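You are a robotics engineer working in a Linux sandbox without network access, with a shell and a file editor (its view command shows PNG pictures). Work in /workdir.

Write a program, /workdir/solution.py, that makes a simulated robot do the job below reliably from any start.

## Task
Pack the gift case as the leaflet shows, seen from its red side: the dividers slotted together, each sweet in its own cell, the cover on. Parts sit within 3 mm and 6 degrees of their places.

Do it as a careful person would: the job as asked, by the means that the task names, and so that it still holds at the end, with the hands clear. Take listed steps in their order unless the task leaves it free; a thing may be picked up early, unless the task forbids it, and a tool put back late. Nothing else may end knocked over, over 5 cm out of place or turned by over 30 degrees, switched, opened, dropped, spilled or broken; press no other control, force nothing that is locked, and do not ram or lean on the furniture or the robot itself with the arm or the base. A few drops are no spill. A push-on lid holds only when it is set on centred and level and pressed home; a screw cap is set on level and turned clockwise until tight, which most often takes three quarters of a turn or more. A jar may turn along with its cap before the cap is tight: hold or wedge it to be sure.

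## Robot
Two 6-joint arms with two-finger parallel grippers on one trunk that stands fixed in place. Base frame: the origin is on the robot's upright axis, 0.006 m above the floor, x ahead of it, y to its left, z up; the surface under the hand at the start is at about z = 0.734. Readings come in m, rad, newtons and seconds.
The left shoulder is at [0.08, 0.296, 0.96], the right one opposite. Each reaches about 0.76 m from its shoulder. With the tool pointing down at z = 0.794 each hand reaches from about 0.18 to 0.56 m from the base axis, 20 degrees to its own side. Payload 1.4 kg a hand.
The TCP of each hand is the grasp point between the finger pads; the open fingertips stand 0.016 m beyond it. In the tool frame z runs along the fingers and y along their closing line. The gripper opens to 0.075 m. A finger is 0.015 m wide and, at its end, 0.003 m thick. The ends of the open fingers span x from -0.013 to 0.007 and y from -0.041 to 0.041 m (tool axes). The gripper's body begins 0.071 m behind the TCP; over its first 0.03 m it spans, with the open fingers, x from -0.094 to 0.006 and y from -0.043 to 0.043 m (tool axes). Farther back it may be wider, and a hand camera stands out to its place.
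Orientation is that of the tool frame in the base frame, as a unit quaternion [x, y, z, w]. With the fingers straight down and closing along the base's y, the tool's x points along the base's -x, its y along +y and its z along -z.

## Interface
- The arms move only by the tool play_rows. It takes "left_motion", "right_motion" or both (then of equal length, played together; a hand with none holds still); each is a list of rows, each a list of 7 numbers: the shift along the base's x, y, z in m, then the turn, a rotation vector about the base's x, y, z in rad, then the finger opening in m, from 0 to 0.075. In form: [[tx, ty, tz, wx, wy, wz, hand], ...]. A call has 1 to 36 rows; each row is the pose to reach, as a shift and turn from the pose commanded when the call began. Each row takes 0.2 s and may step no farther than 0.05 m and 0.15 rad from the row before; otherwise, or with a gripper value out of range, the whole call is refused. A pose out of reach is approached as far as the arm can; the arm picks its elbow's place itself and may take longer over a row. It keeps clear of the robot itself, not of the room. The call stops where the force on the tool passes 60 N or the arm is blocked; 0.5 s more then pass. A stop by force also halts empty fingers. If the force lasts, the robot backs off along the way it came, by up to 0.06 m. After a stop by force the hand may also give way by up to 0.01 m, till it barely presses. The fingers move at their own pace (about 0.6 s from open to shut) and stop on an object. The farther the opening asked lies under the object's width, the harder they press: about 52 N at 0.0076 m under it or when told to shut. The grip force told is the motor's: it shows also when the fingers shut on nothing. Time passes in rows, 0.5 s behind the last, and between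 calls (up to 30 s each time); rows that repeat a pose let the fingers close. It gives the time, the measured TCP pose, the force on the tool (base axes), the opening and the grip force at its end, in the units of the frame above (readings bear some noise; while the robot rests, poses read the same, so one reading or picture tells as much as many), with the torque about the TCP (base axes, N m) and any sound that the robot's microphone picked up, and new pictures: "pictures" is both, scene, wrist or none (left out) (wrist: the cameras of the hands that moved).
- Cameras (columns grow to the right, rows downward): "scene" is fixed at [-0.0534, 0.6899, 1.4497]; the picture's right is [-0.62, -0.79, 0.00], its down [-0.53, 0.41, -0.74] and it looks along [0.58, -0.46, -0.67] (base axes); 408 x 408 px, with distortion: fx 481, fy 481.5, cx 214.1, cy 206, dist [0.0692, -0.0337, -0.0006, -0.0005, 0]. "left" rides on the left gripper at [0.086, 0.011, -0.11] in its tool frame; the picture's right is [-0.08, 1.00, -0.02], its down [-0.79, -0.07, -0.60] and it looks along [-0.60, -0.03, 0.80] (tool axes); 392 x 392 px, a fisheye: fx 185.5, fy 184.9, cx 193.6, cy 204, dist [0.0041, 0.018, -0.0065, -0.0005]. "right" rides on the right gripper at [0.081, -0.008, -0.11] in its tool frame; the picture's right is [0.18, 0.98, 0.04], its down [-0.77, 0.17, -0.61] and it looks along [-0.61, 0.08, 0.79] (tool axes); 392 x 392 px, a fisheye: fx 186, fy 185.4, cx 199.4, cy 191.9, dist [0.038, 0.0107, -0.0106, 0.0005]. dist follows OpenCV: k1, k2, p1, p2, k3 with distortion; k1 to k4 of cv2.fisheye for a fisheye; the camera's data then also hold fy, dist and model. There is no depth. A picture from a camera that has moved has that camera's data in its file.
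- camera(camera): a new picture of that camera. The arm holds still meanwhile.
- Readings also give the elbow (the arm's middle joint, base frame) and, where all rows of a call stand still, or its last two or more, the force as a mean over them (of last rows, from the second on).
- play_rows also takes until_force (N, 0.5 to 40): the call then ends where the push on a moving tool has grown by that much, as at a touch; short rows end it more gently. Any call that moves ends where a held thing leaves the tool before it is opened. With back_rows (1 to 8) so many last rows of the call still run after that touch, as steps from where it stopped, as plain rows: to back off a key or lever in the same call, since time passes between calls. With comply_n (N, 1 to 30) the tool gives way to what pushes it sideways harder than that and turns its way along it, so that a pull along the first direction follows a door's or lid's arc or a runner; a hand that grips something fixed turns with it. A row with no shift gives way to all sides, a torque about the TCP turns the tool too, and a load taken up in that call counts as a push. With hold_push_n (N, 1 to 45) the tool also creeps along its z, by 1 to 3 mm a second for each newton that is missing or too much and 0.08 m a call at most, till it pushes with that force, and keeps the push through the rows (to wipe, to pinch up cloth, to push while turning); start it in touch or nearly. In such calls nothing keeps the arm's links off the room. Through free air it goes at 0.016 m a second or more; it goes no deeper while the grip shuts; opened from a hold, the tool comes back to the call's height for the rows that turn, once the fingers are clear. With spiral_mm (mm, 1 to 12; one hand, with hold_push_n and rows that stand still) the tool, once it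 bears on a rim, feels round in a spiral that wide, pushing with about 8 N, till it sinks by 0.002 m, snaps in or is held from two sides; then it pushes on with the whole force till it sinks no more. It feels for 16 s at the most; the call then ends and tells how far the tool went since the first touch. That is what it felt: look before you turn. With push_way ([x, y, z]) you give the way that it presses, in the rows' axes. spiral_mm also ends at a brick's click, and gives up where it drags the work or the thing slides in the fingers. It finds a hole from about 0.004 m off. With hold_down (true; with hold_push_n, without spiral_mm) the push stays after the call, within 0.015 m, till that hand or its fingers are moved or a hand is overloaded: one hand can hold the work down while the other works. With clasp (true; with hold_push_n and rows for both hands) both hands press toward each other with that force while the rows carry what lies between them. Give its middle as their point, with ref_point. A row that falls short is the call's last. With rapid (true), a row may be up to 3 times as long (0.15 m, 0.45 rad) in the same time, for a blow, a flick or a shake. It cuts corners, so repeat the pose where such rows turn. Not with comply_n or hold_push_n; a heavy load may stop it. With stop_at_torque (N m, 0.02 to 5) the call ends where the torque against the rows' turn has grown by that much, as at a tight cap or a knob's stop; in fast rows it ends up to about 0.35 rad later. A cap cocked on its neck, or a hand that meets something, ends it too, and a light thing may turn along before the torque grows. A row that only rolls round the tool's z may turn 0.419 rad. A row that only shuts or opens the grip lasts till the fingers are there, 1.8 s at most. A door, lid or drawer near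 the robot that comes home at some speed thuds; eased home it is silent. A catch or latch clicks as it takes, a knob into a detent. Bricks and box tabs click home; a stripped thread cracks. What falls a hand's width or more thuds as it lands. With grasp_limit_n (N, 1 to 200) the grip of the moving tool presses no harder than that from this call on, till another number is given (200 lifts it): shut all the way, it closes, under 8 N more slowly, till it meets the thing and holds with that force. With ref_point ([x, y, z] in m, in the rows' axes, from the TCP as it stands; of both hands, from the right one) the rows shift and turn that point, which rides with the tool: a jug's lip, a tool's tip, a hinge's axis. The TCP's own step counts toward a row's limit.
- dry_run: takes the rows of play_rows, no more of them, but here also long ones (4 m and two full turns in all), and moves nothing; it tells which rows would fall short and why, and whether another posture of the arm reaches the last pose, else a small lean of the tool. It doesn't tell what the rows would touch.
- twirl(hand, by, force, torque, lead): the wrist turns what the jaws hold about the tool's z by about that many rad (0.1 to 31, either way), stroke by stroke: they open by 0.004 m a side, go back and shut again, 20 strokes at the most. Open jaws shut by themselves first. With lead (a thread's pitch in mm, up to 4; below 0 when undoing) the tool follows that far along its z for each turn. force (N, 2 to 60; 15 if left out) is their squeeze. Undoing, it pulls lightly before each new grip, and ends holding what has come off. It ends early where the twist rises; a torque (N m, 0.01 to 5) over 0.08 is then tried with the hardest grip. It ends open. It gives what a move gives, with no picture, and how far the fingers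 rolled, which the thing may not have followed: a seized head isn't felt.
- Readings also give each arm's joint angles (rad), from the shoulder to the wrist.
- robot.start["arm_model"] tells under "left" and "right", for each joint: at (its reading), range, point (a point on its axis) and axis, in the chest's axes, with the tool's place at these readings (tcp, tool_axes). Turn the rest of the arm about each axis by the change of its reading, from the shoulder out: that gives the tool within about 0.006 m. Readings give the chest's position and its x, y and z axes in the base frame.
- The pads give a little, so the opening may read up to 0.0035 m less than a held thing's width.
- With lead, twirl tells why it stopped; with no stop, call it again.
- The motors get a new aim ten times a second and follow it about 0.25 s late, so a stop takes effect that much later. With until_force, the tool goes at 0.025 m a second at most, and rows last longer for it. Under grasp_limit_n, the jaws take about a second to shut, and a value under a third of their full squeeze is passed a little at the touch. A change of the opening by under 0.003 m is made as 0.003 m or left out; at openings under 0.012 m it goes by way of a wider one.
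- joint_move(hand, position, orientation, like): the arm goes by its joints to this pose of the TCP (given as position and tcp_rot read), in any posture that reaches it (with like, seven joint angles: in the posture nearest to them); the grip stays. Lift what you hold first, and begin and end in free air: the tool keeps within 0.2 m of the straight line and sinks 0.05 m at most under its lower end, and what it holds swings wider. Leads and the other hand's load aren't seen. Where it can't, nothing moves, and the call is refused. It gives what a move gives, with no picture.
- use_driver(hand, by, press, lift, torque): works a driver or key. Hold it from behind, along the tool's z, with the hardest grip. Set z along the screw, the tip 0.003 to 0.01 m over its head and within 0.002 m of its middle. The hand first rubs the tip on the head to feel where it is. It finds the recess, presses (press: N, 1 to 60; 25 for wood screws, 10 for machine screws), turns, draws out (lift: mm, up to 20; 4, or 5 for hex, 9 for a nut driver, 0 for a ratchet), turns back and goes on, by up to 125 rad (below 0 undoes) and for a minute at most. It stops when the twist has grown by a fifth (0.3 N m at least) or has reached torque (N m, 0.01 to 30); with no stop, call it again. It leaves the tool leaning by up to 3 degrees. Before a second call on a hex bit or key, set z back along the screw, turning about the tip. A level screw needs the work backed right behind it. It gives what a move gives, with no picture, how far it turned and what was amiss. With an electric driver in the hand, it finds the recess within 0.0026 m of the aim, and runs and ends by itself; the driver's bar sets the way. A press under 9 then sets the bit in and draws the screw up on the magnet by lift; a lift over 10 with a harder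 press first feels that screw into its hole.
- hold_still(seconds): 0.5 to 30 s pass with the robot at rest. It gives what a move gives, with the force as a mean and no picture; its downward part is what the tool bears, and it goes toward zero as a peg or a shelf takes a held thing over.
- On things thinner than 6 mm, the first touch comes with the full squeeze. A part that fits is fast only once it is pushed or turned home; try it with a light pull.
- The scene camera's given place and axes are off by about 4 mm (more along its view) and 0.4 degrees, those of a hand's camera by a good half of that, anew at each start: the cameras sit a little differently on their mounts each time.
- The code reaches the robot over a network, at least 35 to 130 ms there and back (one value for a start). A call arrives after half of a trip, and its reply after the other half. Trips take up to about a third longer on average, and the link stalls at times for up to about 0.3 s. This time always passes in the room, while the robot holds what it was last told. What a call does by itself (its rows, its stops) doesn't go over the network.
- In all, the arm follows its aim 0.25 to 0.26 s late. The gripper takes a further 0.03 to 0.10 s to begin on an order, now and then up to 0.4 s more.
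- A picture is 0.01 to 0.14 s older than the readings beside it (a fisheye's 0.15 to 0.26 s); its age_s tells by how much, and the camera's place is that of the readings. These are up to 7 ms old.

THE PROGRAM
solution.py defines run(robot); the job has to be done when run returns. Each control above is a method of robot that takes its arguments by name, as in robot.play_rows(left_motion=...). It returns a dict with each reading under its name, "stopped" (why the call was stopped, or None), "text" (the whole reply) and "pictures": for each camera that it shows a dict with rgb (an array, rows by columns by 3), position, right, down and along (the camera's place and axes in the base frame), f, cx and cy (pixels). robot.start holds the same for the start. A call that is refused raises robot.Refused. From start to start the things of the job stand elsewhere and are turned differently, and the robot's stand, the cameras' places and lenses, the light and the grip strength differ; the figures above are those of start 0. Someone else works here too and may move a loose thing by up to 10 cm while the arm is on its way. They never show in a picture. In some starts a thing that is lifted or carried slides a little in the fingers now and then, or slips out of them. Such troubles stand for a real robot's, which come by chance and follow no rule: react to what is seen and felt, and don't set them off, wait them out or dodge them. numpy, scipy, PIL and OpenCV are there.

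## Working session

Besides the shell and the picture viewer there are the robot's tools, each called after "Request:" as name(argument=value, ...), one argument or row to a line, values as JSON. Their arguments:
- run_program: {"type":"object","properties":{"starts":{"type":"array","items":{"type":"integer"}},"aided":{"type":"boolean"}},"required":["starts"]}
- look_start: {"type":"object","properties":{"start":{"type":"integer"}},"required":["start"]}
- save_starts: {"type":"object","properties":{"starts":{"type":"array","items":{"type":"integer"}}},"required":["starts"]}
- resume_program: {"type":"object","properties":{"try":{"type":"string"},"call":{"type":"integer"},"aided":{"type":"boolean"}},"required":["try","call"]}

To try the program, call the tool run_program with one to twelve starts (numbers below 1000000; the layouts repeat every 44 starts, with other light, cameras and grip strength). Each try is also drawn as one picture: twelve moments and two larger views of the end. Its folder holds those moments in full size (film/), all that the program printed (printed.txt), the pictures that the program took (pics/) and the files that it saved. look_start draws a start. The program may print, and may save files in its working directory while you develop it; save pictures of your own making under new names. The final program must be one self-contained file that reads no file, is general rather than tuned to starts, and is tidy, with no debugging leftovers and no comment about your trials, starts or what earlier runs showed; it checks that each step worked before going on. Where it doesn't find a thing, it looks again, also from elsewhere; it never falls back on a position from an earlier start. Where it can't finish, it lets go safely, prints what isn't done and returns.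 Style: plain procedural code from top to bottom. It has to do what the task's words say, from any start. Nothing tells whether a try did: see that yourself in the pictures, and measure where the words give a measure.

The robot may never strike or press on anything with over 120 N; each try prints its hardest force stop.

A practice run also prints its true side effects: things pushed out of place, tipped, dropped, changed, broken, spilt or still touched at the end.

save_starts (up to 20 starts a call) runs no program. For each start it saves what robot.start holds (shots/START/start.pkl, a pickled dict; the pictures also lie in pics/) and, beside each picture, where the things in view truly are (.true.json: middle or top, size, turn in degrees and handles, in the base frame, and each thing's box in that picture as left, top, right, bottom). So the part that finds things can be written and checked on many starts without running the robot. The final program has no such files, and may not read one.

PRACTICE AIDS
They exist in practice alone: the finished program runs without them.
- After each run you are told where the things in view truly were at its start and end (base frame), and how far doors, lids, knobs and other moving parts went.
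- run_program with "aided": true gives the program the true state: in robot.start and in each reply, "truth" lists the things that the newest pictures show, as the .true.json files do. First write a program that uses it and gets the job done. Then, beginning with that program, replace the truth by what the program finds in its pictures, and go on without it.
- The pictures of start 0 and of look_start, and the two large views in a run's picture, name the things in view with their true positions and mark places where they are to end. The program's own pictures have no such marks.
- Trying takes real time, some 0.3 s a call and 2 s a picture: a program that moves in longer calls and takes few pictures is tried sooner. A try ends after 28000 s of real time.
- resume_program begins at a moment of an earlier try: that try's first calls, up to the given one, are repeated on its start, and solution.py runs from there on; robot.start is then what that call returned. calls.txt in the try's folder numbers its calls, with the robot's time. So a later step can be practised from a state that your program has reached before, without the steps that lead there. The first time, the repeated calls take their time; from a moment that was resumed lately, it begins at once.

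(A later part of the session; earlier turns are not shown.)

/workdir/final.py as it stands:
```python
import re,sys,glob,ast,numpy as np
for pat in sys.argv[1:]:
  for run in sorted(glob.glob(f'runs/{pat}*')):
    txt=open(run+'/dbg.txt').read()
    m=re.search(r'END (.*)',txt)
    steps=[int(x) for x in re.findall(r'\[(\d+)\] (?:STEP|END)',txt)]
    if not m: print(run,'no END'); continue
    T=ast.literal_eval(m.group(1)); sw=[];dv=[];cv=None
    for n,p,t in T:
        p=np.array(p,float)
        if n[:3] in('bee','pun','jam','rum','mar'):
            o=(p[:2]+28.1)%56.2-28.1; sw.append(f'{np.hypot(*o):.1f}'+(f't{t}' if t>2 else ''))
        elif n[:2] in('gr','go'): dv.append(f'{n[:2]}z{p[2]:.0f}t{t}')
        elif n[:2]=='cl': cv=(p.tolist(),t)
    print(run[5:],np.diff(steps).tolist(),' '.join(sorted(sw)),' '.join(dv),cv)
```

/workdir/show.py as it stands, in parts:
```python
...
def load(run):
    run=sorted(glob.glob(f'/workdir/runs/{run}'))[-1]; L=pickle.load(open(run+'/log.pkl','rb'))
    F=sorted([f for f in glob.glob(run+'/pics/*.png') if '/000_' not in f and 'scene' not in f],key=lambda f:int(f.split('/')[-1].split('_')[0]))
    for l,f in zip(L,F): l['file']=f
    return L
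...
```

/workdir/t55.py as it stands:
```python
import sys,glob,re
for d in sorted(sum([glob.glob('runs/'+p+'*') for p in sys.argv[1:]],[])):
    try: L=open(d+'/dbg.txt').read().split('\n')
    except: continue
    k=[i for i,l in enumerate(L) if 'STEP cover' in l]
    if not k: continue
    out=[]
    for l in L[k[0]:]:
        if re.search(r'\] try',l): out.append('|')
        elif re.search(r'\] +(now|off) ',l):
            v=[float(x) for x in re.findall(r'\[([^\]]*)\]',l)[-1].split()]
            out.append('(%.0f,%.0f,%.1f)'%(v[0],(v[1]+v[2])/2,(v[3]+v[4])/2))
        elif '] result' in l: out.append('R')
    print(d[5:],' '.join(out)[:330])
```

View /workdir/runs/057_start60/film.png

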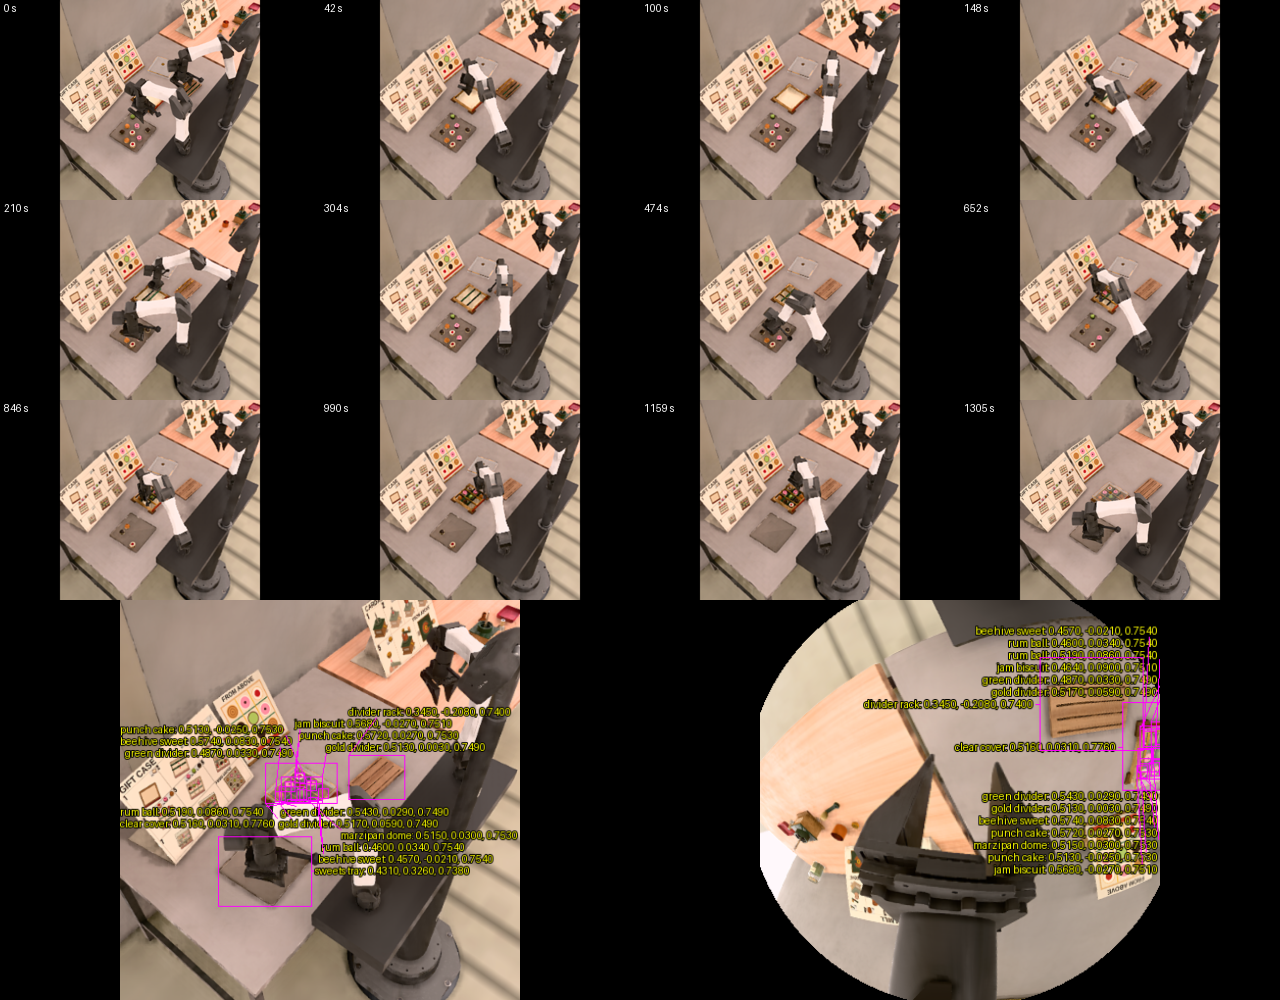

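Request:
run_program(
  starts=[132,133,134,135,137,139,141,143,145,146,150,152],
  aided=true,
)

```text
start 132: the program ran to its end; ended at 1260 s after 718 calls; force stops 0; side effects: none; picture: runs/058_start132/film.png
truly, at the start (base frame, m): green divider middle [0.441, -0.13, 0.749], turned -83.0 degrees; gold divider middle [0.499, -0.123, 0.749], turned -83.0 degrees; green divider middle [0.47, -0.126, 0.749], turned -83.0 degrees; gold divider middle [0.528, -0.119, 0.749], turned -83.0 degrees; beehive sweet middle [0.296, 0.398, 0.752], turned 42.0 degrees; punch cake middle [0.481, 0.285, 0.751], turned 52.0 degrees; jam biscuit middle [0.392, 0.391, 0.749], turned -2.0 degrees; rum ball middle [0.312, 0.263, 0.752], turned 33.0 degrees; marzipan dome middle [0.342, 0.325, 0.752], turned 34.0 degrees; punch cake middle [0.37, 0.273, 0.751], turned -133.0 degrees; jam biscuit middle [0.454, 0.346, 0.749], turned 59.0 degrees; rum ball middle [0.458, 0.414, 0.752], turned 134.0 degrees; beehive sweet middle [0.402, 0.335, 0.752], turned 142.0 degrees; clear cover middle [0.68, -0.239, 0.756], turned 86.0 degrees; sweets tray middle [0.389, 0.344, 0.738], turned -82.0 degrees; divider rack middle [0.484, -0.125, 0.74], turned -83.0 degrees
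truly, at the end (base frame, m): green divider middle [0.573, 0.091, 0.748], turned -84.0 degrees; gold divider middle [0.543, 0.115, 0.748], turned 7.0 degrees; green divider middle [0.52, 0.085, 0.748], turned -84.0 degrees; gold divider middle [0.549, 0.061, 0.748], turned -173.0 degrees; beehive sweet middle [0.499, 0.028, 0.753], turned -40.0 degrees; punch cake middle [0.6, 0.094, 0.752], turned 22.0 degrees; jam biscuit middle [0.605, 0.041, 0.75], turned -46.0 degrees; rum ball middle [0.493, 0.082, 0.753], turned 25.0 degrees; marzipan dome middle [0.546, 0.088, 0.752], turned -11.0 degrees; punch cake middle [0.553, 0.035, 0.752], turned -163.0 degrees; jam biscuit middle [0.487, 0.134, 0.75], turned 14.0 degrees; rum ball middle [0.541, 0.141, 0.753], turned 82.0 degrees; beehive sweet middle [0.595, 0.146, 0.753], turned 96.0 degrees; clear cover middle [0.546, 0.088, 0.775], turned 97.0 degrees; sweets tray middle [0.389, 0.344, 0.738], turned -82.0 degrees

start 133: the program ran to its end; ended at 1360 s after 814 calls; force stops 0; side effects: none; picture: runs/058_start133/film.png
truly, at the start (base frame, m): green divider middle [0.343, -0.275, 0.748], turned -103.0 degrees; gold divider middle [0.399, -0.288, 0.748], turned -103.0 degrees; green divider middle [0.371, -0.282, 0.748], turned -103.0 degrees; gold divider middle [0.426, -0.294, 0.748], turned -103.0 degrees; beehive sweet middle [0.6, 0.237, 0.75], turned 87.0 degrees; punch cake middle [0.592, 0.167, 0.749], turned -17.0 degrees; jam biscuit middle [0.446, 0.27, 0.747], turned -145.0 degrees; rum ball middle [0.51, 0.272, 0.75], turned -87.0 degrees; marzipan dome middle [0.497, 0.109, 0.75], turned 71.0 degrees; punch cake middle [0.433, 0.183, 0.749], turned 101.0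 degrees; jam biscuit middle [0.438, 0.116, 0.747], turned -132.0 degrees; rum ball middle [0.599, 0.119, 0.75], turned -146.0 degrees; beehive sweet middle [0.522, 0.215, 0.75], turned -73.0 degrees; clear cover middle [0.597, -0.307, 0.755], turned -78.0 degrees; divider rack middle [0.385, -0.285, 0.738], turned -103.0 degrees; gift case middle [0.497, -0.051, 0.745], turned -86.0 degrees
truly, at the end (base frame, m): green divider middle [0.523, -0.051, 0.747], turned 94.0 degrees; gold divider middle [0.494, -0.026, 0.747], turned -176.0 degrees; green divider middle [0.471, -0.054, 0.747], turned -86.0 degrees; gold divider middle [0.498, -0.079, 0.747], turned -176.0 degrees; beehive sweet middle [0.448, -0.109, 0.751], turned 50.0 degrees; punch cake middle [0.5, -0.105, 0.75], turned -40.0 degrees; jam biscuit middle [0.442, -0.003, 0.748], turned 170.0 degrees; rum ball middle [0.493, 0.0, 0.751], turned -132.0 degrees; marzipan dome middle [0.497, -0.053, 0.75], turned 78.0 degrees; punch cake middle [0.549, -0.048, 0.75], turned 94.0 degrees; jam biscuit middle [0.552, -0.102, 0.748], turned -129.0 degrees; rum ball middle [0.443, -0.056, 0.751], turned -176.0 degrees; beehive sweet middle [0.545, 0.003, 0.751], turned -111.0 degrees; clear cover middle [0.496, -0.053, 0.773], turned -86.0 degrees; divider rack middle [0.386, -0.285, 0.738], turned -103.0 degrees

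start 134: the program ran to its end; ended at 2028 s after 1123 calls; force stops 0; side effects: none; picture: runs/058_start134/film.png
truly, at the start (base frame, m): green divider middle [0.507, -0.271, 0.763], turned -82.0 degrees; gold divider middle [0.565, -0.263, 0.763], turned -82.0 degrees; green divider middle [0.536, -0.267, 0.763], turned -82.0 degrees; gold divider middle [0.594, -0.259, 0.763], turned -82.0 degrees; beehive sweet middle [0.478, 0.352, 0.766], turned 151.0 degrees; punch cake middle [0.606, 0.235, 0.765], turned -104.0 degrees; jam biscuit middle [0.545, 0.218, 0.763], turned -140.0 degrees; rum ball middle [0.444, 0.274, 0.766], turned 42.0 degrees; marzipan dome middle [0.402, 0.301, 0.765], turned 70.0 degrees; punch cake middle [0.533, 0.353, 0.765], turned -147.0 degrees; jam biscuit middle [0.46, 0.19, 0.763], turned -79.0 degrees; rum ball middle [0.552, 0.309, 0.766], turned 77.0 degrees; beehive sweet middle [0.511, 0.253, 0.766], turned -147.0 degrees; clear cover middle [0.727, -0.235, 0.771], turned -90.0 degrees; divider rack middle [0.55, -0.265, 0.753], turned -82.0 degrees; sweets tray middle [0.505, 0.279, 0.751], turned -65.0 degrees
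truly, at the end (base frame, m): green divider middle [0.611, 0.018, 0.762], turned 94.0 degrees; gold divider middle [0.582, 0.043, 0.762], turned 4.0 degrees; green divider middle [0.556, 0.014, 0.762], turned 94.0 degrees; gold divider middle [0.585, -0.012, 0.762], turned 4.0 degrees; beehive sweet middle [0.533, -0.043, 0.767], turned 97.0 degrees; punch cake middle [0.638, 0.019, 0.766], turned -126.0 degrees; jam biscuit middle [0.526, 0.067, 0.764], turned -171.0 degrees; rum ball middle [0.581, 0.071, 0.767], turned 4.0 degrees; marzipan dome middle [0.583, 0.016, 0.766], turned 34.0 degrees; punch cake middle [0.587, -0.039, 0.766], turned 175.0 degrees; jam biscuit middle [0.643, -0.034, 0.764], turned -125.0 degrees; rum ball middle [0.53, 0.013, 0.767], turned 32.0 degrees; beehive sweet middle [0.636, 0.074, 0.767], turned -161.0 degrees; clear cover middle [0.584, 0.015, 0.789], turned -86.0 degrees; sweets tray middle [0.505, 0.279, 0.751], turned -65.0 degrees; divider rack middle [0.551, -0.265, 0.753], turned -83.0 degrees

start 135: the program ran to its end; ended at 1263 s after 697 calls; force stops 0; side effects: none; picture: runs/058_start135/film.png
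truly, at the start (base frame, m): green divider middle [0.315, -0.249, 0.752], turned -82.0 degrees; gold divider middle [0.373, -0.241, 0.751], turned -82.0 degrees; green divider middle [0.344, -0.245, 0.752], turned -82.0 degrees; gold divider middle [0.401, -0.237, 0.751], turned -82.0 degrees; beehive sweet middle [0.418, 0.184, 0.755], turned -136.0 degrees; punch cake middle [0.482, 0.314, 0.753], turned -31.0 degrees; jam biscuit middle [0.462, 0.15, 0.751], turned -119.0 degrees; rum ball middle [0.423, 0.244, 0.754], turned -83.0 degrees; marzipan dome middle [0.429, 0.338, 0.754], turned 172.0 degrees; punch cake middle [0.326, 0.217, 0.753], turned 101.0 degrees; jam biscuit middle [0.528, 0.305, 0.751], turned 27.0 degrees; rum ball middle [0.51, 0.213, 0.754], turned 169.0 degrees; beehive sweet middle [0.373, 0.304, 0.755], turned -172.0 degrees; clear cover middle [0.622, -0.301, 0.759], turned -61.0 degrees; sweets tray middle [0.439, 0.254, 0.74], turned -117.0 degrees; divider rack middle [0.358, -0.243, 0.742], turned -82.0 degrees
truly, at the end (base frame, m): green divider middle [0.544, -0.025, 0.751], turned 89.0 degrees; gold divider middle [0.517, 0.002, 0.75], turned 179.0 degrees; green divider middle [0.489, -0.024, 0.751], turned -91.0 degrees; gold divider middle [0.516, -0.052, 0.75], turned 179.0 degrees; beehive sweet middle [0.461, -0.077, 0.755], turned -166.0 degrees; punch cake middle [0.517, -0.079, 0.754], turned -69.0 degrees; jam biscuit middle [0.57, -0.079, 0.752], turned -133.0 degrees; rum ball middle [0.517, 0.029, 0.755], turned -121.0 degrees; marzipan dome middle [0.516, -0.024, 0.754], turned 119.0 degrees; punch cake middle [0.572, -0.026, 0.754], turned 72.0 degrees; jam biscuit middle [0.463, 0.031, 0.752], turned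 -19.0 degrees; rum ball middle [0.464, -0.024, 0.755], turned 131.0 degrees; beehive sweet middle [0.572, 0.029, 0.755], turned 151.0 degrees; clear cover middle [0.517, -0.025, 0.777], turned -1.0 degrees; divider rack middle [0.358, -0.243, 0.742], turned -82.0 degrees; sweets tray middle [0.439, 0.254, 0.74], turned -117.0 degrees

start 137: the program ran to its end; ended at 1598 s after 910 calls; force stops 0; side effects: none; picture: runs/058_start137/film.png
truly, at the start (base frame, m): green divider middle [0.351, -0.169, 0.754], turned -113.0 degrees; gold divider middle [0.41, -0.194, 0.754], turned -113.0 degrees; green divider middle [0.381, -0.182, 0.754], turned -113.0 degrees; gold divider middle [0.44, -0.207, 0.754], turned -113.0 degrees; beehive sweet middle [0.411, 0.386, 0.757], turned 44.0 degrees; punch cake middle [0.486, 0.425, 0.755], turned 127.0 degrees; jam biscuit middle [0.605, 0.299, 0.753], turned -156.0 degrees; rum ball middle [0.6, 0.366, 0.756], turned 120.0 degrees; marzipan dome middle [0.538, 0.275, 0.756], turned -136.0 degrees; punch cake middle [0.44, 0.338, 0.755], turned 105.0 degrees; jam biscuit middle [0.488, 0.265, 0.753], turned 69.0 degrees; rum ball middle [0.576, 0.422, 0.756], turned -93.0 degrees; beehive sweet middle [0.543, 0.35, 0.757], turned 80.0 degrees; clear cover middle [0.634, -0.242, 0.762], turned -88.0 degrees; divider rack middle [0.396, -0.188, 0.744], turned -113.0 degrees; gift case middle [0.535, 0.072, 0.752], turned -86.0 degrees
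truly, at the end (base frame, m): green divider middle [0.566, 0.075, 0.753], turned -87.0 degrees; gold divider middle [0.535, 0.103, 0.753], turned -175.0 degrees; green divider middle [0.506, 0.071, 0.753], turned -87.0 degrees; gold divider middle [0.538, 0.042, 0.753], turned -175.0 degrees; beehive sweet middle [0.593, 0.136, 0.759], turned 7.0 degrees; punch cake middle [0.596, 0.076, 0.757], turned 82.0 degrees; jam biscuit middle [0.473, 0.128, 0.755], turned 168.0 degrees; rum ball middle [0.476, 0.068, 0.758], turned 75.0 degrees; marzipan dome middle [0.536, 0.072, 0.758], turned -175.0 degrees; punch cake middle [0.541, 0.012, 0.757], turned 69.0 degrees; jam biscuit middle [0.6, 0.017, 0.755], turned 79.0 degrees; rum ball middle [0.531, 0.133, 0.758], turned -102.0 degrees; beehive sweet middle [0.481, 0.008, 0.759], turned 35.0 degrees; clear cover middle [0.536, 0.074, 0.783], turned -86.0 degrees; sweets tray middle [0.524, 0.349, 0.741], turned -69.0 degrees; divider rack middle [0.397, -0.189, 0.744], turned -113.0 degrees

start 139: the program ran to its end; ended at 1641 s after 939 calls; force stops 0; side effects: none; picture: runs/058_start139/film.png
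truly, at the start (base frame, m): green divider middle [0.435, -0.165, 0.751], turned -73.0 degrees; gold divider middle [0.496, -0.147, 0.751], turned -73.0 degrees; green divider middle [0.466, -0.156, 0.751], turned -73.0 degrees; gold divider middle [0.527, -0.138, 0.751], turned -73.0 degrees; beehive sweet middle [0.589, 0.484, 0.754], turned 118.0 degrees; punch cake middle [0.565, 0.294, 0.753], turned 136.0 degrees; jam biscuit middle [0.485, 0.36, 0.75], turned -79.0 degrees; rum ball middle [0.608, 0.339, 0.754], turned -33.0 degrees; marzipan dome middle [0.52, 0.496, 0.753], turned -108.0 degrees; punch cake middle [0.47, 0.452, 0.753], turned 14.0 degrees; jam biscuit middle [0.44, 0.408, 0.75], turned 146.0 degrees; rum ball middle [0.637, 0.391, 0.754], turned -64.0 degrees; beehive sweet middle [0.542, 0.386, 0.754], turned 44.0 degrees; clear cover middle [0.75, -0.217, 0.759], turned -78.0 degrees; sweets tray middle [0.542, 0.402, 0.738], turned -129.0 degrees; divider rack middle [0.481, -0.152, 0.741], turned -73.0 degrees
truly, at the end (base frame, m): green divider middle [0.613, 0.102, 0.75], turned -87.0 degrees; gold divider middle [0.582, 0.13, 0.75], turned 3.0 degrees; green divider middle [0.553, 0.099, 0.75], turned -87.0 degrees; gold divider middle [0.585, 0.07, 0.75], turned 3.0 degrees; beehive sweet middle [0.526, 0.039, 0.756], turned 65.0 degrees; punch cake middle [0.643, 0.103, 0.754], turned 136.0 degrees; jam biscuit middle [0.646, 0.043, 0.752], turned -86.0 degrees; rum ball middle [0.581, 0.159, 0.755], turned -41.0 degrees; marzipan dome middle [0.583, 0.1, 0.754], turned -161.0 degrees; punch cake middle [0.586, 0.04, 0.754], turned -30.0 degrees; jam biscuit middle [0.521, 0.158, 0.752], turned 131.0 degrees; rum ball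 middle [0.525, 0.097, 0.755], turned -72.0 degrees; beehive sweet middle [0.641, 0.163, 0.755], turned 36.0 degrees; clear cover middle [0.75, -0.217, 0.759], turned -78.0 degrees; sweets tray middle [0.542, 0.402, 0.738], turned -129.0 degrees
Stopped: the cover could not be found, reached or seated. Not done: cover.

start 141: the program ran to its end; ended at 1768 s after 1007 calls; force stops 0; side effects: none; picture: runs/058_start141/film.png
truly, at the start (base frame, m): green divider middle [0.373, -0.323, 0.757], turned -111.0 degrees; gold divider middle [0.432, -0.345, 0.757], turned -111.0 degrees; green divider middle [0.402, -0.334, 0.757], turned -111.0 degrees; gold divider middle [0.461, -0.356, 0.757], turned -111.0 degrees; beehive sweet middle [0.504, 0.214, 0.76], turned 63.0 degrees; punch cake middle [0.496, 0.101, 0.758], turned 113.0 degrees; jam biscuit middle [0.453, 0.244, 0.756], turned -49.0 degrees; rum ball middle [0.536, 0.143, 0.76], turned -63.0 degrees; marzipan dome middle [0.44, 0.089, 0.759], turned 70.0 degrees; punch cake middle [0.459, 0.164, 0.758], turned 36.0 degrees; jam biscuit middle [0.376, 0.141, 0.756], turned -45.0 degrees; rum ball middle [0.42, 0.197, 0.76], turned -111.0 degrees; beehive sweet middle [0.566, 0.201, 0.76], turned -168.0 degrees; clear cover middle [0.616, -0.388, 0.765], turned -100.0 degrees; divider rack middle [0.417, -0.34, 0.747], turned -111.0 degrees; gift case middle [0.538, -0.111, 0.755], turned -93.0 degrees
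truly, at the end (base frame, m): green divider middle [0.567, -0.113, 0.756], turned 88.0 degrees; gold divider middle [0.536, -0.141, 0.756], turned 178.0 degrees; green divider middle [0.508, -0.111, 0.756], turned -92.0 degrees; gold divider middle [0.539, -0.083, 0.756], turned 178.0 degrees; beehive sweet middle [0.6, -0.055, 0.761], turned 13.0 degrees; punch cake middle [0.597, -0.115, 0.76], turned 68.0 degrees; jam biscuit middle [0.481, -0.052, 0.758], turned -80.0 degrees; rum ball middle [0.479, -0.109, 0.761], turned -86.0 degrees; marzipan dome middle [0.537, -0.111, 0.76], turned 63.0 degrees; punch cake middle [0.535, -0.171, 0.76], turned -18.0 degrees; jam biscuit middle [0.594, -0.174, 0.758], turned -107.0 degrees; rum ball middle [0.541, -0.053, 0.761], turned -171.0 degrees; beehive sweet middle [0.478, -0.168, 0.761], turned 154.0 degrees; clear cover middle [0.538, -0.113, 0.785], turned -92.0 degrees; divider rack middle [0.411, -0.338, 0.747], turned -114.0 degrees; sweets tray middle [0.472, 0.164, 0.744], turned -114.0 degrees

start 143: the program ran to its end; ended at 1162 s after 709 calls; force stops 0; side effects: none; picture: runs/058_start143/film.png
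truly, at the start (base frame, m): green divider middle [0.348, -0.162, 0.761], turned -61.0 degrees; gold divider middle [0.404, -0.131, 0.761], turned -61.0 degrees; green divider middle [0.376, -0.146, 0.761], turned -61.0 degrees; gold divider middle [0.432, -0.116, 0.761], turned -61.0 degrees; beehive sweet middle [0.481, 0.429, 0.764], turned -87.0 degrees; punch cake middle [0.451, 0.302, 0.762], turned 68.0 degrees; jam biscuit middle [0.343, 0.456, 0.76], turned 140.0 degrees; rum ball middle [0.377, 0.306, 0.763], turned 77.0 degrees; marzipan dome middle [0.48, 0.351, 0.763], turned -17.0 degrees; punch cake middle [0.349, 0.377, 0.762], turned -28.0 degrees; jam biscuit middle [0.415, 0.346, 0.76], turned 92.0 degrees; rum ball middle [0.399, 0.426, 0.763], turned -82.0 degrees; beehive sweet middle [0.316, 0.321, 0.764], turned -108.0 degrees; clear cover middle [0.616, -0.171, 0.769], turned -94.0 degrees; sweets tray middle [0.398, 0.368, 0.748], turned -98.0 degrees; divider rack middle [0.39, -0.139, 0.75], turned -61.0 degrees
truly, at the end (base frame, m): green divider middle [0.496, 0.133, 0.76], turned -86.0 degrees; gold divider middle [0.464, 0.16, 0.759], turned 5.0 degrees; green divider middle [0.436, 0.128, 0.76], turned -86.0 degrees; gold divider middle [0.468, 0.101, 0.759], turned 5.0 degrees; beehive sweet middle [0.521, 0.195, 0.765], turned -101.0 degrees; punch cake middle [0.47, 0.072, 0.763], turned 67.0 degrees; jam biscuit middle [0.403, 0.185, 0.761], turned 109.0 degrees; rum ball middle [0.462, 0.19, 0.764], turned 77.0 degrees; marzipan dome middle [0.465, 0.13, 0.764], turned -25.0 degrees; punch cake middle [0.526, 0.135, 0.763], turned -41.0 degrees; jam biscuit middle [0.531, 0.076, 0.761], turned 40.0 degrees; rum ball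 middle [0.407, 0.125, 0.764], turned -104.0 degrees; beehive sweet middle [0.411, 0.066, 0.765], turned -108.0 degrees; clear cover middle [0.466, 0.13, 0.789], turned -86.0 degrees; sweets tray middle [0.398, 0.368, 0.748], turned -98.0 degrees; divider rack middle [0.391, -0.138, 0.75], turned -62.0 degrees

start 145: the program ran to its end; ended at 1116 s after 675 calls; force stops 0; side effects: none; picture: runs/058_start145/film.png
truly, at the start (base frame, m): green divider middle [0.348, -0.204, 0.753], turned -81.0 degrees; gold divider middle [0.411, -0.195, 0.753], turned -81.0 degrees; green divider middle [0.38, -0.2, 0.753], turned -81.0 degrees; gold divider middle [0.442, -0.19, 0.753], turned -81.0 degrees; beehive sweet middle [0.359, 0.371, 0.756], turned -24.0 degrees; punch cake middle [0.506, 0.266, 0.754], turned -22.0 degrees; jam biscuit middle [0.352, 0.425, 0.752], turned 172.0 degrees; rum ball middle [0.504, 0.371, 0.755], turned -128.0 degrees; marzipan dome middle [0.485, 0.429, 0.755], turned -153.0 degrees; punch cake middle [0.433, 0.264, 0.754], turned 72.0 degrees; jam biscuit middle [0.365, 0.281, 0.752], turned 166.0 degrees; rum ball middle [0.439, 0.407, 0.755], turned 94.0 degrees; beehive sweet middle [0.427, 0.336, 0.756], turned -115.0 degrees; clear cover middle [0.61, -0.142, 0.761], turned -79.0 degrees; sweets tray middle [0.43, 0.355, 0.74], turned -93.0 degrees; divider rack middle [0.395, -0.197, 0.742], turned -81.0 degrees
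truly, at the end (base frame, m): green divider middle [0.535, 0.078, 0.752], turned -87.0 degrees; gold divider middle [0.504, 0.105, 0.752], turned 3.0 degrees; green divider middle [0.477, 0.074, 0.752], turned -87.0 degrees; gold divider middle [0.508, 0.046, 0.752], turned -176.0 degrees; beehive sweet middle [0.45, 0.014, 0.757], turned -76.0 degrees; punch cake middle [0.565, 0.079, 0.755], turned -51.0 degrees; jam biscuit middle [0.443, 0.132, 0.753], turned 150.0 degrees; rum ball middle [0.448, 0.072, 0.756], turned -135.0 degrees; marzipan dome middle [0.506, 0.076, 0.756], turned -168.0 degrees; punch cake middle [0.509, 0.018, 0.755], turned 33.0 degrees; jam biscuit middle [0.569, 0.02, 0.753], turned 144.0 degrees; rum ball middle [0.502, 0.135, 0.756], turned 79.0 degrees; beehive sweet middle [0.561, 0.137, 0.757], turned -115.0 degrees; clear cover middle [0.506, 0.076, 0.781], turned -87.0 degrees; sweets tray middle [0.43, 0.355, 0.74], turned -93.0 degrees; divider rack middle [0.396, -0.197, 0.742], turned -82.0 degrees

start 146: the program ran to its end; ended at 1307 s after 767 calls; force stops 0; side effects: none; picture: runs/058_start146/film.png
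truly, at the start (base frame, m): green divider middle [0.373, -0.288, 0.755], turned -64.0 degrees; gold divider middle [0.424, -0.263, 0.755], turned -64.0 degrees; green divider middle [0.398, -0.276, 0.755], turned -64.0 degrees; gold divider middle [0.45, -0.251, 0.755], turned -64.0 degrees; beehive sweet middle [0.385, 0.176, 0.758], turned 53.0 degrees; punch cake middle [0.486, 0.116, 0.757], turned 41.0 degrees; jam biscuit middle [0.379, 0.251, 0.755], turned -178.0 degrees; rum ball middle [0.525, 0.174, 0.758], turned -179.0 degrees; marzipan dome middle [0.428, 0.108, 0.757], turned -107.0 degrees; punch cake middle [0.492, 0.276, 0.757], turned 96.0 degrees; jam biscuit middle [0.357, 0.136, 0.755], turned -66.0 degrees; rum ball middle [0.442, 0.24, 0.758], turned -67.0 degrees; beehive sweet middle [0.425, 0.198, 0.758], turned -52.0 degrees; clear cover middle [0.625, -0.249, 0.762], turned -106.0 degrees; sweets tray middle [0.435, 0.185, 0.744], turned -90.0 degrees; divider rack middle [0.411, -0.269, 0.745], turned -64.0 degrees
truly, at the end (base frame, m): green divider middle [0.54, -0.038, 0.754], turned 92.0 degrees; gold divider middle [0.512, -0.012, 0.754], turned 1.0 degrees; green divider middle [0.486, -0.04, 0.754], turned 92.0 degrees; gold divider middle [0.513, -0.065, 0.754], turned 2.0 degrees; beehive sweet middle [0.564, 0.015, 0.759], turned 36.0 degrees; punch cake middle [0.567, -0.037, 0.757], turned 33.0 degrees; jam biscuit middle [0.459, 0.013, 0.755], turned 145.0 degrees; rum ball middle [0.511, 0.013, 0.758], turned 152.0 degrees; marzipan dome middle [0.513, -0.039, 0.758], turned -107.0 degrees; punch cake middle [0.514, -0.092, 0.757], turned 51.0 degrees; jam biscuit middle [0.568, -0.09, 0.755], turned -74.0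 degrees; rum ball middle [0.46, -0.04, 0.758], turned -105.0 degrees; beehive sweet middle [0.461, -0.094, 0.759], turned -119.0 degrees; clear cover middle [0.513, -0.038, 0.78], turned -88.0 degrees; divider rack middle [0.407, -0.271, 0.745], turned -64.0 degrees; sweets tray middle [0.435, 0.185, 0.744], turned -90.0 degrees

start 150: the program ran to its end; ended at 1600 s after 1018 calls; force stops 0; side effects: none; picture: runs/058_start150/film.png
truly, at the start (base frame, m): green divider middle [0.43, -0.235, 0.745], turned -114.0 degrees; gold divider middle [0.481, -0.258, 0.745], turned -114.0 degrees; green divider middle [0.456, -0.246, 0.745], turned -114.0 degrees; gold divider middle [0.507, -0.269, 0.745], turned -114.0 degrees; beehive sweet middle [0.616, 0.28, 0.749], turned 79.0 degrees; punch cake middle [0.599, 0.144, 0.747], turned 120.0 degrees; jam biscuit middle [0.62, 0.234, 0.745], turned 127.0 degrees; rum ball middle [0.503, 0.319, 0.748], turned 11.0 degrees; marzipan dome middle [0.552, 0.187, 0.748], turned 53.0 degrees; punch cake middle [0.508, 0.228, 0.747], turned 63.0 degrees; jam biscuit middle [0.483, 0.155, 0.745], turned -121.0 degrees; rum ball middle [0.553, 0.291, 0.748], turned -125.0 degrees; beehive sweet middle [0.549, 0.246, 0.749], turned 157.0 degrees; clear cover middle [0.695, -0.411, 0.752], turned 76.0 degrees; divider rack middle [0.468, -0.252, 0.736], turned -114.0 degrees
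truly, at the end (base frame, m): green divider middle [0.625, -0.025, 0.744], turned 85.0 degrees; gold divider middle [0.601, 0.003, 0.744], turned 176.0 degrees; green divider middle [0.572, -0.021, 0.744], turned 85.0 degrees; gold divider middle [0.597, -0.049, 0.744], turned 175.0 degrees; beehive sweet middle [0.655, 0.024, 0.749], turned 79.0 degrees; punch cake middle [0.595, -0.074, 0.748], turned 105.0 degrees; jam biscuit middle [0.551, 0.035, 0.746], turned 85.0 degrees; rum ball middle [0.604, 0.029, 0.749], turned -31.0 degrees; marzipan dome middle [0.599, -0.022, 0.748], turned 31.0 degrees; punch cake middle [0.652, -0.028, 0.748], turned 48.0 degrees; jam biscuit middle [0.646, -0.08, 0.746], turned -151.0 degrees; rum ball middle [0.547, -0.018, 0.749], turned -170.0 degrees; beehive sweet middle [0.542, -0.07, 0.749], turned 113.0 degrees; clear cover middle [0.599, -0.023, 0.77], turned 85.0 degrees; divider rack middle [0.465, -0.251, 0.736], turned -115.0 degrees

start 152: the program ran to its end; ended at 1205 s after 676 calls; force stops 0; side effects: none; picture: runs/058_start152/film.png
truly, at the start (base frame, m): green divider middle [0.353, -0.297, 0.745], turned -89.0 degrees; gold divider middle [0.409, -0.296, 0.745], turned -89.0 degrees; green divider middle [0.381, -0.296, 0.745], turned -89.0 degrees; gold divider middle [0.437, -0.295, 0.745], turned -89.0 degrees; beehive sweet middle [0.554, 0.279, 0.749], turned -80.0 degrees; punch cake middle [0.497, 0.173, 0.747], turned 172.0 degrees; jam biscuit middle [0.402, 0.307, 0.745], turned -15.0 degrees; rum ball middle [0.546, 0.204, 0.748], turned 143.0 degrees; marzipan dome middle [0.456, 0.315, 0.748], turned 38.0 degrees; punch cake middle [0.452, 0.236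, 0.747], turned -47.0 degrees; jam biscuit middle [0.395, 0.198, 0.745], turned 105.0 degrees; rum ball middle [0.391, 0.246, 0.748], turned -149.0 degrees; beehive sweet middle [0.45, 0.165, 0.749], turned -13.0 degrees; clear cover middle [0.553, -0.323, 0.752], turned -92.0 degrees; sweets tray middle [0.467, 0.241, 0.735], turned -99.0 degrees; divider rack middle [0.395, -0.296, 0.736], turned -89.0 degrees
truly, at the end (base frame, m): green divider middle [0.491, -0.061, 0.744], turned -90.0 degrees; gold divider middle [0.464, -0.035, 0.744], turned -178.0 degrees; green divider middle [0.439, -0.062, 0.744], turned -89.0 degrees; gold divider middle [0.465, -0.087, 0.744], turned -178.0 degrees; beehive sweet middle [0.415, -0.115, 0.749], turned -118.0 degrees; punch cake middle [0.517, -0.061, 0.748], turned 142.0 degrees; jam biscuit middle [0.413, -0.009, 0.746], turned -60.0 degrees; rum ball middle [0.464, -0.01, 0.749], turned 113.0 degrees; marzipan dome middle [0.464, -0.061, 0.748], turned -6.0 degrees; punch cake middle [0.466, -0.114, 0.748], turned -86.0 degrees; jam biscuit middle [0.518, -0.112, 0.746], turned 96.0 degrees; rum ball middle [0.413, -0.063, 0.749], turned -179.0 degrees; beehive sweet middle [0.518, -0.009, 0.749], turned -35.0 degrees; clear cover middle [0.465, -0.062, 0.77], turned -89.0 degrees; divider rack middle [0.395, -0.296, 0.736], turned -89.0 degrees; sweets tray middle [0.467, 0.241, 0.735], turned -99.0 degrees
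```

```bash
cd /workdir; python3 final.py 058 | cut -c1-250; python3 t55.py 058 | cut -c1-160; k=$(grep -n "STEP cover" runs/058_start139/dbg.txt | cut -d: -f1); tail -n +$k runs/058_start139/dbg.txt | grep -v " mv " | head -24 | cut -c1-170; cat > t61.py <<'EOF'
import json,glob,numpy as np
R=[]
for s in range(44):
    for f in glob.glob(f'shots/{s}/pics/*.true.json'):
        c=[t for t in json.load(open(f))['things'] if t['name']=='clear cover']
        if c: p=c[0]['centre']; R.append((round(min(np.hypot(p[0]-0.06,p[1]-y) for y in(0.3,-0.3)),3).item(),s)); break
print(sorted(R)[::-1][:12],len(R))
EOF
python3 t61.py
```

```text
058_start132 [30, 35, 44, 64, 37, 130, 150, 134, 44, 50] 0.0 0.6 0.7 0.8 0.9 1.3 1.5 1.7 1.9 goz15t2 goz15t2 grz15t0 grz15t0 ([0.0, -0.0, 42.9], 0)
058_start133 [31, 49, 34, 37, 32, 223, 112, 149, 113, 34] 0.6 0.6 1.0 1.0 1.1 1.2 1.4 1.7 1.8 goz15t5 goz15t0 grz15t0 grz15t0 ([-1.1, -1.0, 42.8], 0)
058_start134 [31, 129, 34, 37, 32, 186, 213, 172, 121, 168] 0.0 0.3 0.9 1.1 1.7 1.7 1.9 2.0 2.2 goz15t0 goz15t0 grz15t0 grz15t0 ([0.9, -1.1, 42.9], 0)
058_start135 [31, 34, 33, 36, 51, 183, 106, 141, 47, 35] 0.9 1.0 1.0 1.0 1.0 1.1 1.3 1.5 1.6 grz16t0 grz16t0 goz15t0 goz15t0 ([0.0, 0.0, 42.6], 0)
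058_start137 [30, 39, 82, 76, 60, 259, 140, 141, 47, 36] 0.2 0.7 0.7 0.9 1.1 1.1 1.2 1.4 1.6 grz15t0 grz15t0 goz15t1 goz15t0 ([0.1, 0.9, 43.0], 0)
058_start139 [30, 33, 94, 45, 148, 136, 135, 136, 44, 138] 0.0 0.2 0.2 0.3 1.3 1.3 1.5 1.7 1.8 goz15t3 goz15t3 grz15t0 grz15t0 None
058_start141 [31, 31, 47, 49, 45, 304, 205, 189, 71, 35] 0.7 0.8 1.0 1.0 1.0 1.0 1.3 1.4 1.4 grz15t0 grz15t0 goz15t0 goz15t0 ([0.0, -1.0, 43.1], 0)
058_start143 [31, 38, 44, 36, 35, 209, 106, 124, 44, 42] 0.4 0.5 0.5 0.6 0.6 1.0 1.8 1.9 2.4 grz16t0 grz16t0 goz15t0 goz15t0 ([-0.9, 0.1, 43.4], 0)
058_start145 [30, 38, 33, 34, 40, 156, 114, 143, 44, 43] 0.7 0.8 0.9 0.9 1.0 1.2 1.4 1.5 1.8 goz15t1 goz15t2 grz15t0 grz15t0 ([0.0, 1.0, 42.9], 0)
058_start146 [31, 35, 32, 32, 31, 239, 161, 127, 45, 34] 0.0 0.3 0.8 0.9 0.9 0.9 1.0 1.2 1.3 grz15t0 grz15t0 goz15t2 goz15t0 ([0.0, 1.1, 42.3], 0)
058_start150 [31, 33, 34, 35, 33, 168, 262, 334, 50, 38] 0.7 0.9 1.1 1.3 1.6 1.7 1.7 1.9 2.6 grz15t0 grz15t0 goz15t0 goz15t0 ([1.2, -1.0, 43.0], 0)
058_start152 [31, 31, 33, 33, 36, 148, 175, 110, 45, 34] 0.2 0.3 0.8 1.1 1.4 1.5 1.7 2.2 3.1 goz15t0 goz15t0 grz15t0 grz15t0 ([0.0, -1.1, 43.0], 0)
058_start132 R | | (0,-1,3.1) (0,-1,-0.5) (-2,-1,-2.6) R
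058_start133 R | | (0,1,4.4) (-2,-0,1.0) (-3,-1,0.3) R
058_start134 R R R R R R R R R R | | (3,1,9.5) (1,1,4.3) (1,1,4.1) (2,2,4.0) (2,2,3.9) (2,0,3.7) (-0,-0,3.7) (0,1,3.6) (1,1,3.9) | (3,-0,8.7) (2,1,4.2) (2,1,4.0
058_start135 R | | (2,-1,6.1) (1,1,-0.2) (-1,3,-2.2) R
058_start137 R | | (1,0,4.4) (-1,-0,-0.3) (-2,-1,-3.0) R
058_start139 R R R R R R R R R R R R R
058_start141 R | | (0,-0,7.7) (-0,1,2.2) (-2,-2,-2.4) R
058_start143 R | | (2,3,14.1) (-3,-1,-0.6) (-4,-2,-2.8) R
058_start145 R | | (-2,0,5.6) (-2,-0,0.3) (-3,-1,-1.6) R
058_start146 R | | (-1,0,3.5) (-1,0,0.8) (-2,-0,-1.0) R
058_start150 R | | (-0,0,6.3) (-1,-1,0.5) (-2,-2,-2.6) R
058_start152 R | | (1,1,3.6) (-0,-0,-0.1) (-1,-1,-0.9) R
[801] STEP cover
[804] cover 0.9904 0.7463 -0.2219
[804]   fit item 1 81 [ 1.75  1.39 -1.39 -0.03  0.24 -0.04]
[804]   fit item 0.72 402 [-1.73 -0.76  0.68 -0.61  0.28 -1.02]
[806]   fit item 1 78 [ 0.22  0.17 -0.57  0.02  0.07  0.02]
[806]   fit item 0.74 402 [-0.13  0.54 -0.06  0.16 -0.07  0.13]
[806] result [ 168.64 -315.58  -20.3     8.94] []
[806] plan right 8.535 [ -6.61  -0.58  49.42  -5.41 123.92   2.88]
[808]   fit case 0.73 391 [ 1.25 -0.11 -0.43 -0.14  0.13 -0.01]
[810]   fit item 1 78 [ 0.96 -1.72  0.44 -0.02 -0.07 -0.08]
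[810]   fit item 0.59 284 [-0.56 -0.17  0.52  0.2  -0.31 -0.11]
[812]   fit item 0.53 78 [ 0.03 -0.47 -0.35  0.1   0.07 -0.02]
[815] cover 0.9932 0.7463 -0.2198
[815]   fit item 1 81 [ 3.5   1.28 -0.42 -0.05  0.03 -0.  ]
[815]   fit item 0.74 402 [-2.88 -1.13  1.5  -0.34  0.14  0.62]
[817]   fit item 1 83 [ 1.19  1.   -0.48 -0.    0.14  0.08]
[817]   fit item 0.61 402 [ 0.42  0.28 -0.39  0.09  0.18  0.33]
[817] result [ 167.11 -317.    -20.3     8.7 ] []
[817] plan right 8.185 [ -6.61  -0.58  49.42  -5.41 123.92   2.88]
[819]   fit case 0.7 384 [-0.99 -1.1  -0.52 -0.31  0.14 -0.17]
[821]   fit item 1 78 [ 0.78  0.35 -0.77 -0.06  0.05  0.02]
[821]   fit item 0.64 287 [ 1.59  0.03 -0.32 -0.03 -0.6  -0.22]
[823]   fit item 0.54 78 [ 0.26 -0.32  0.56  0.09  0.06 -0.01]
[826] cover 0.9865 0.7484 -0.2219
[(0.695, 7), (0.67, 2), (0.662, 33), (0.645, 39), (0.645, 18), (0.623, 0), (0.622, 40), (0.612, 41), (0.604, 37), (0.601, 30), (0.6, 38), (0.6, 35)] 44
```

```bash
cd /workdir && sed -i 's/\[:330\]/[:700]/' t55.py; python3 t55.py 058_start134; k=$(grep -n "\] try" runs/058_start134/dbg.txt | tail -6 | cut -d: -f1 | tr '\n' ' '); echo $k; tail -n 130 runs/058_start134/dbg.txt | grep -v " mv \| now " | cut -c1-150;  grep "result (" runs/058_start152/dbg.txt | tail -9 | cut -c1-110; grep END runs/058_start152/dbg.txt
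```

```text
058_start134 R R R R R R R R R R | | (3,1,9.5) (1,1,4.3) (1,1,4.1) (2,2,4.0) (2,2,3.9) (2,0,3.7) (-0,-0,3.7) (0,1,3.6) (1,1,3.9) | (3,-0,8.7) (2,1,4.2) (2,1,4.0) (1,2,4.1) (1,2,4.2) (1,1,3.9) (-0,1,3.9) (0,1,3.8) (2,0,3.6) | (2,1,8.1) (0,1,3.8) (0,1,3.8) (2,2,3.3) (2,2,3.3) (2,0,3.5) (-3,-2,0.3) (-5,-1,-2.9) R
354 411 1482 1486 1510 1537
[1047]   fit item 0.9 404 [-0.05  0.37  0.15  0.59  0.07 -0.07]
[1047] result [ 141.11 -252.42  -18.62   -4.34] []
[1047] plan right 4.431 [ -6.09  -1.63  46.13 -16.74 127.13   8.16]
[1049]   fit case 0.68 507 [ 1.28 -0.    1.18  0.48  0.02 -0.04]
[1051]   fit item 1 78 [-0.24 -0.84 -1.97 -0.04  0.27 -0.04]
[1051]   fit item 0.85 335 [ 0.43  0.06 -0.43 -0.25  0.08 -0.11]
[1053]   fit item 0.55 78 [ 0.58 -0.13 -0.34 -0.04  0.04 -0.01]
[1056] cover 0.8948 0.7183 -0.2402
[1056]   fit item 1 78 [ 0.3   0.5  -0.65 -0.03  0.05 -0.  ]
[1056]   fit item 0.82 379 [-0.03 -0.79  0.2  -0.09 -0.54 -0.1 ]
[1058]   fit item 1 78 [ 0.39  0.41 -0.12 -0.    0.08  0.02]
[1058]   fit item 0.88 403 [-0.32  0.63  0.35  0.39 -0.13  0.3 ]
[1058] result [ 140.6  -253.02  -18.62   -4.41] []
[1058] plan right 4.429 [ -5.92  -2.16  46.13 -22.3  126.45  10.87]
[1060]   fit case 0.7 490 [ 1.12 -0.    0.51  0.39 -0.06 -0.02]
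[1062]   fit item 1 78 [ 0.18 -0.25 -1.29 -0.07  0.17 -0.02]
[1062]   fit item 0.86 341 [ 0.44  0.06 -0.36 -0.39  0.07 -0.12]
[1064]   fit item 0.73 78 [ 0.47  0.05 -1.03 -0.07  0.15 -0.  ]
[1064]   fit item 0.62 341 [ 0.52  0.12  0.18  0.01 -0.42  0.12]
[1066]   fit item 0.96 78 [ 0.42  0.45 -0.7  -0.17  0.55  0.01]
[1066]   fit item 0.55 324 [-1.62  1.8   1.45 -0.17 -0.38 -0.02]
[1072]   fit held 0.51 307 [-1.43  0.52 -0.86 -0.04 -1.04 -2.31]
[1072]   fit case 0.47 551 [ 1.55  0.92  1.76  0.74 -0.2   0.18]
[1072] try
[1074]   fit held 0.55 312 [-0.06  2.03  0.15 -0.18 -0.05 -0.28]
[1074]   fit case 0.32 509 [ 0.04 -0.4  -0.02  0.18 -0.08  0.06]
[1074] try
[1087]   fit held 0.52 303 [-0.71 -0.05 -0.01 -0.05  0.97 -0.77]
[1087]   fit case 0.31 483 [-0.48 -2.16  0.28 -0.19 -0.21 -0.1 ]
[1087] try
[1096]   off [0 0 0 0 0] [3 0 0 0 0] 0 [1.42 1.69 2.31 4.68 3.46]
[1097]   off [0 0 0 0 0] [0 3 3 0 0] 0 [0.96 1.71 2.1  4.8  3.54]
[1103]   fit held 0.52 279 [-0.64 -0.37 -0.05 -0.44  0.92 -0.93]
[1103]   fit case 0.32 466 [ 0.54 -1.95  0.96  0.28 -0.17 -0.23]
[1103] try
[1110]   off [0 0 0 0 0] [3 0 0 0 0] 0 [1.9  2.36 2.35 4.3  2.38]
[1120]   fit case 0.45 640 [ 0.36 -0.63  1.35  0.67  0.34  0.1 ]
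[1120] cover 0.8917 0.5841 0.01526
[1120]   fit item 0.9 78 [ 0.78 -1.27 -0.92  0.03  0.02  0.07]
[1120]   fit item 0.94 402 [-2.03  0.04  0.47  0.23  0.35 -0.09]
[1122]   fit case 0.35 738 [-0.11 -0.7   0.13  0.33 -0.22  0.08]
[1122]   fit item 0.99 78 [ 0.79 -0.46  0.19  0.02  0.    0.01]
[1122]   fit item 0.79 402 [-0.52  1.3   1.09  0.03  1.03 -0.33]
[1122] result [ 0.51 -0.13  0.38 -0.2 ] [('clear', [1, -1, 43], 0)]
[1123] END [('punch', [56.3, -0.9, 19.4], 0), ('punch', [0.2, -56.4, 19.4], 0), ('marzi', [0.0, 0.0, 19.4], 0), ('rum b', [1.9, 56.2, 20.4], 0), ('rum
[1123] cpu 89.17
[610] result (0, 0) 12 [-55.5  56.5   5.8] 0.727 ('jam b', [-56.0, 56.0, 17.2], 0)
[614] result (0, 1) 13 [-55.8  -1.4   5.8] 1.336 ('rum b', [-56.0, -2.2, 20.4], 0)
[618] result (0, 2) 10 [-54.7 -56.    5.8] 1.43 ('beehi', [-53.8, -57.0, 20.4], 0)
[622] result (1, 0) 13 [-0.7 54.7  5.8] 1.503 ('rum b', [-1.1, 54.9, 20.4], 0)
[626] result (1, 1) 14 [-1.2  0.3  5.8] 1.183 ('marzi', [-1.1, 0.0, 19.4], 0)
[630] result (1, 2) 11 [ -0.  -56.6   5.8] 0.3845 ('punch', [1.1, -57.0, 19.4], 0)
[634] result (2, 0) 10 [56.8 54.8  5.8] 1.453 ('beehi', [57.0, 56.0, 20.4], 0)
[638] result (2, 1) 11 [55.6 -0.8  5.8] 0.932 ('punch', [56.0, 0.0, 19.4], 0)
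[642] result (2, 2) 12 [ 56.2 -55.3   5.8] 0.8769 ('jam b', [57.0, -54.9, 17.2], 0)
[676] END [('gold ', [-1.1, 28.0, 15.1], 0), ('gold ', [0.0, -28.0, 15.1], 0), ('punch', [56.0, 0.0, 19.4], 0), ('punch', [1.1, -57.0, 19.4], 0), ('green', [28.0, 0.0, 15.1], 0), ('green', [-28.0, -1.1, 15.1], 0), ('marzi', [-1.1, 0.0, 19.4], 0), ('clear', [0.0, -1.1, 43.0], 0), ('jam b', [-56.0, 56.0, 17.2], 0), ('jam b', [57.0, -54.9, 17.2], 0), ('rum b', [-1.1, 54.9, 20.4], 0), ('rum b', [-56.0, -2.2, 20.4], 0), ('beehi', [-53.8, -58.1, 20.4], 0), ('beehi', [57.0, 56.0, 20.4], 0), ('gift ', [0.0, 0.0, 14.0], 0)]
```

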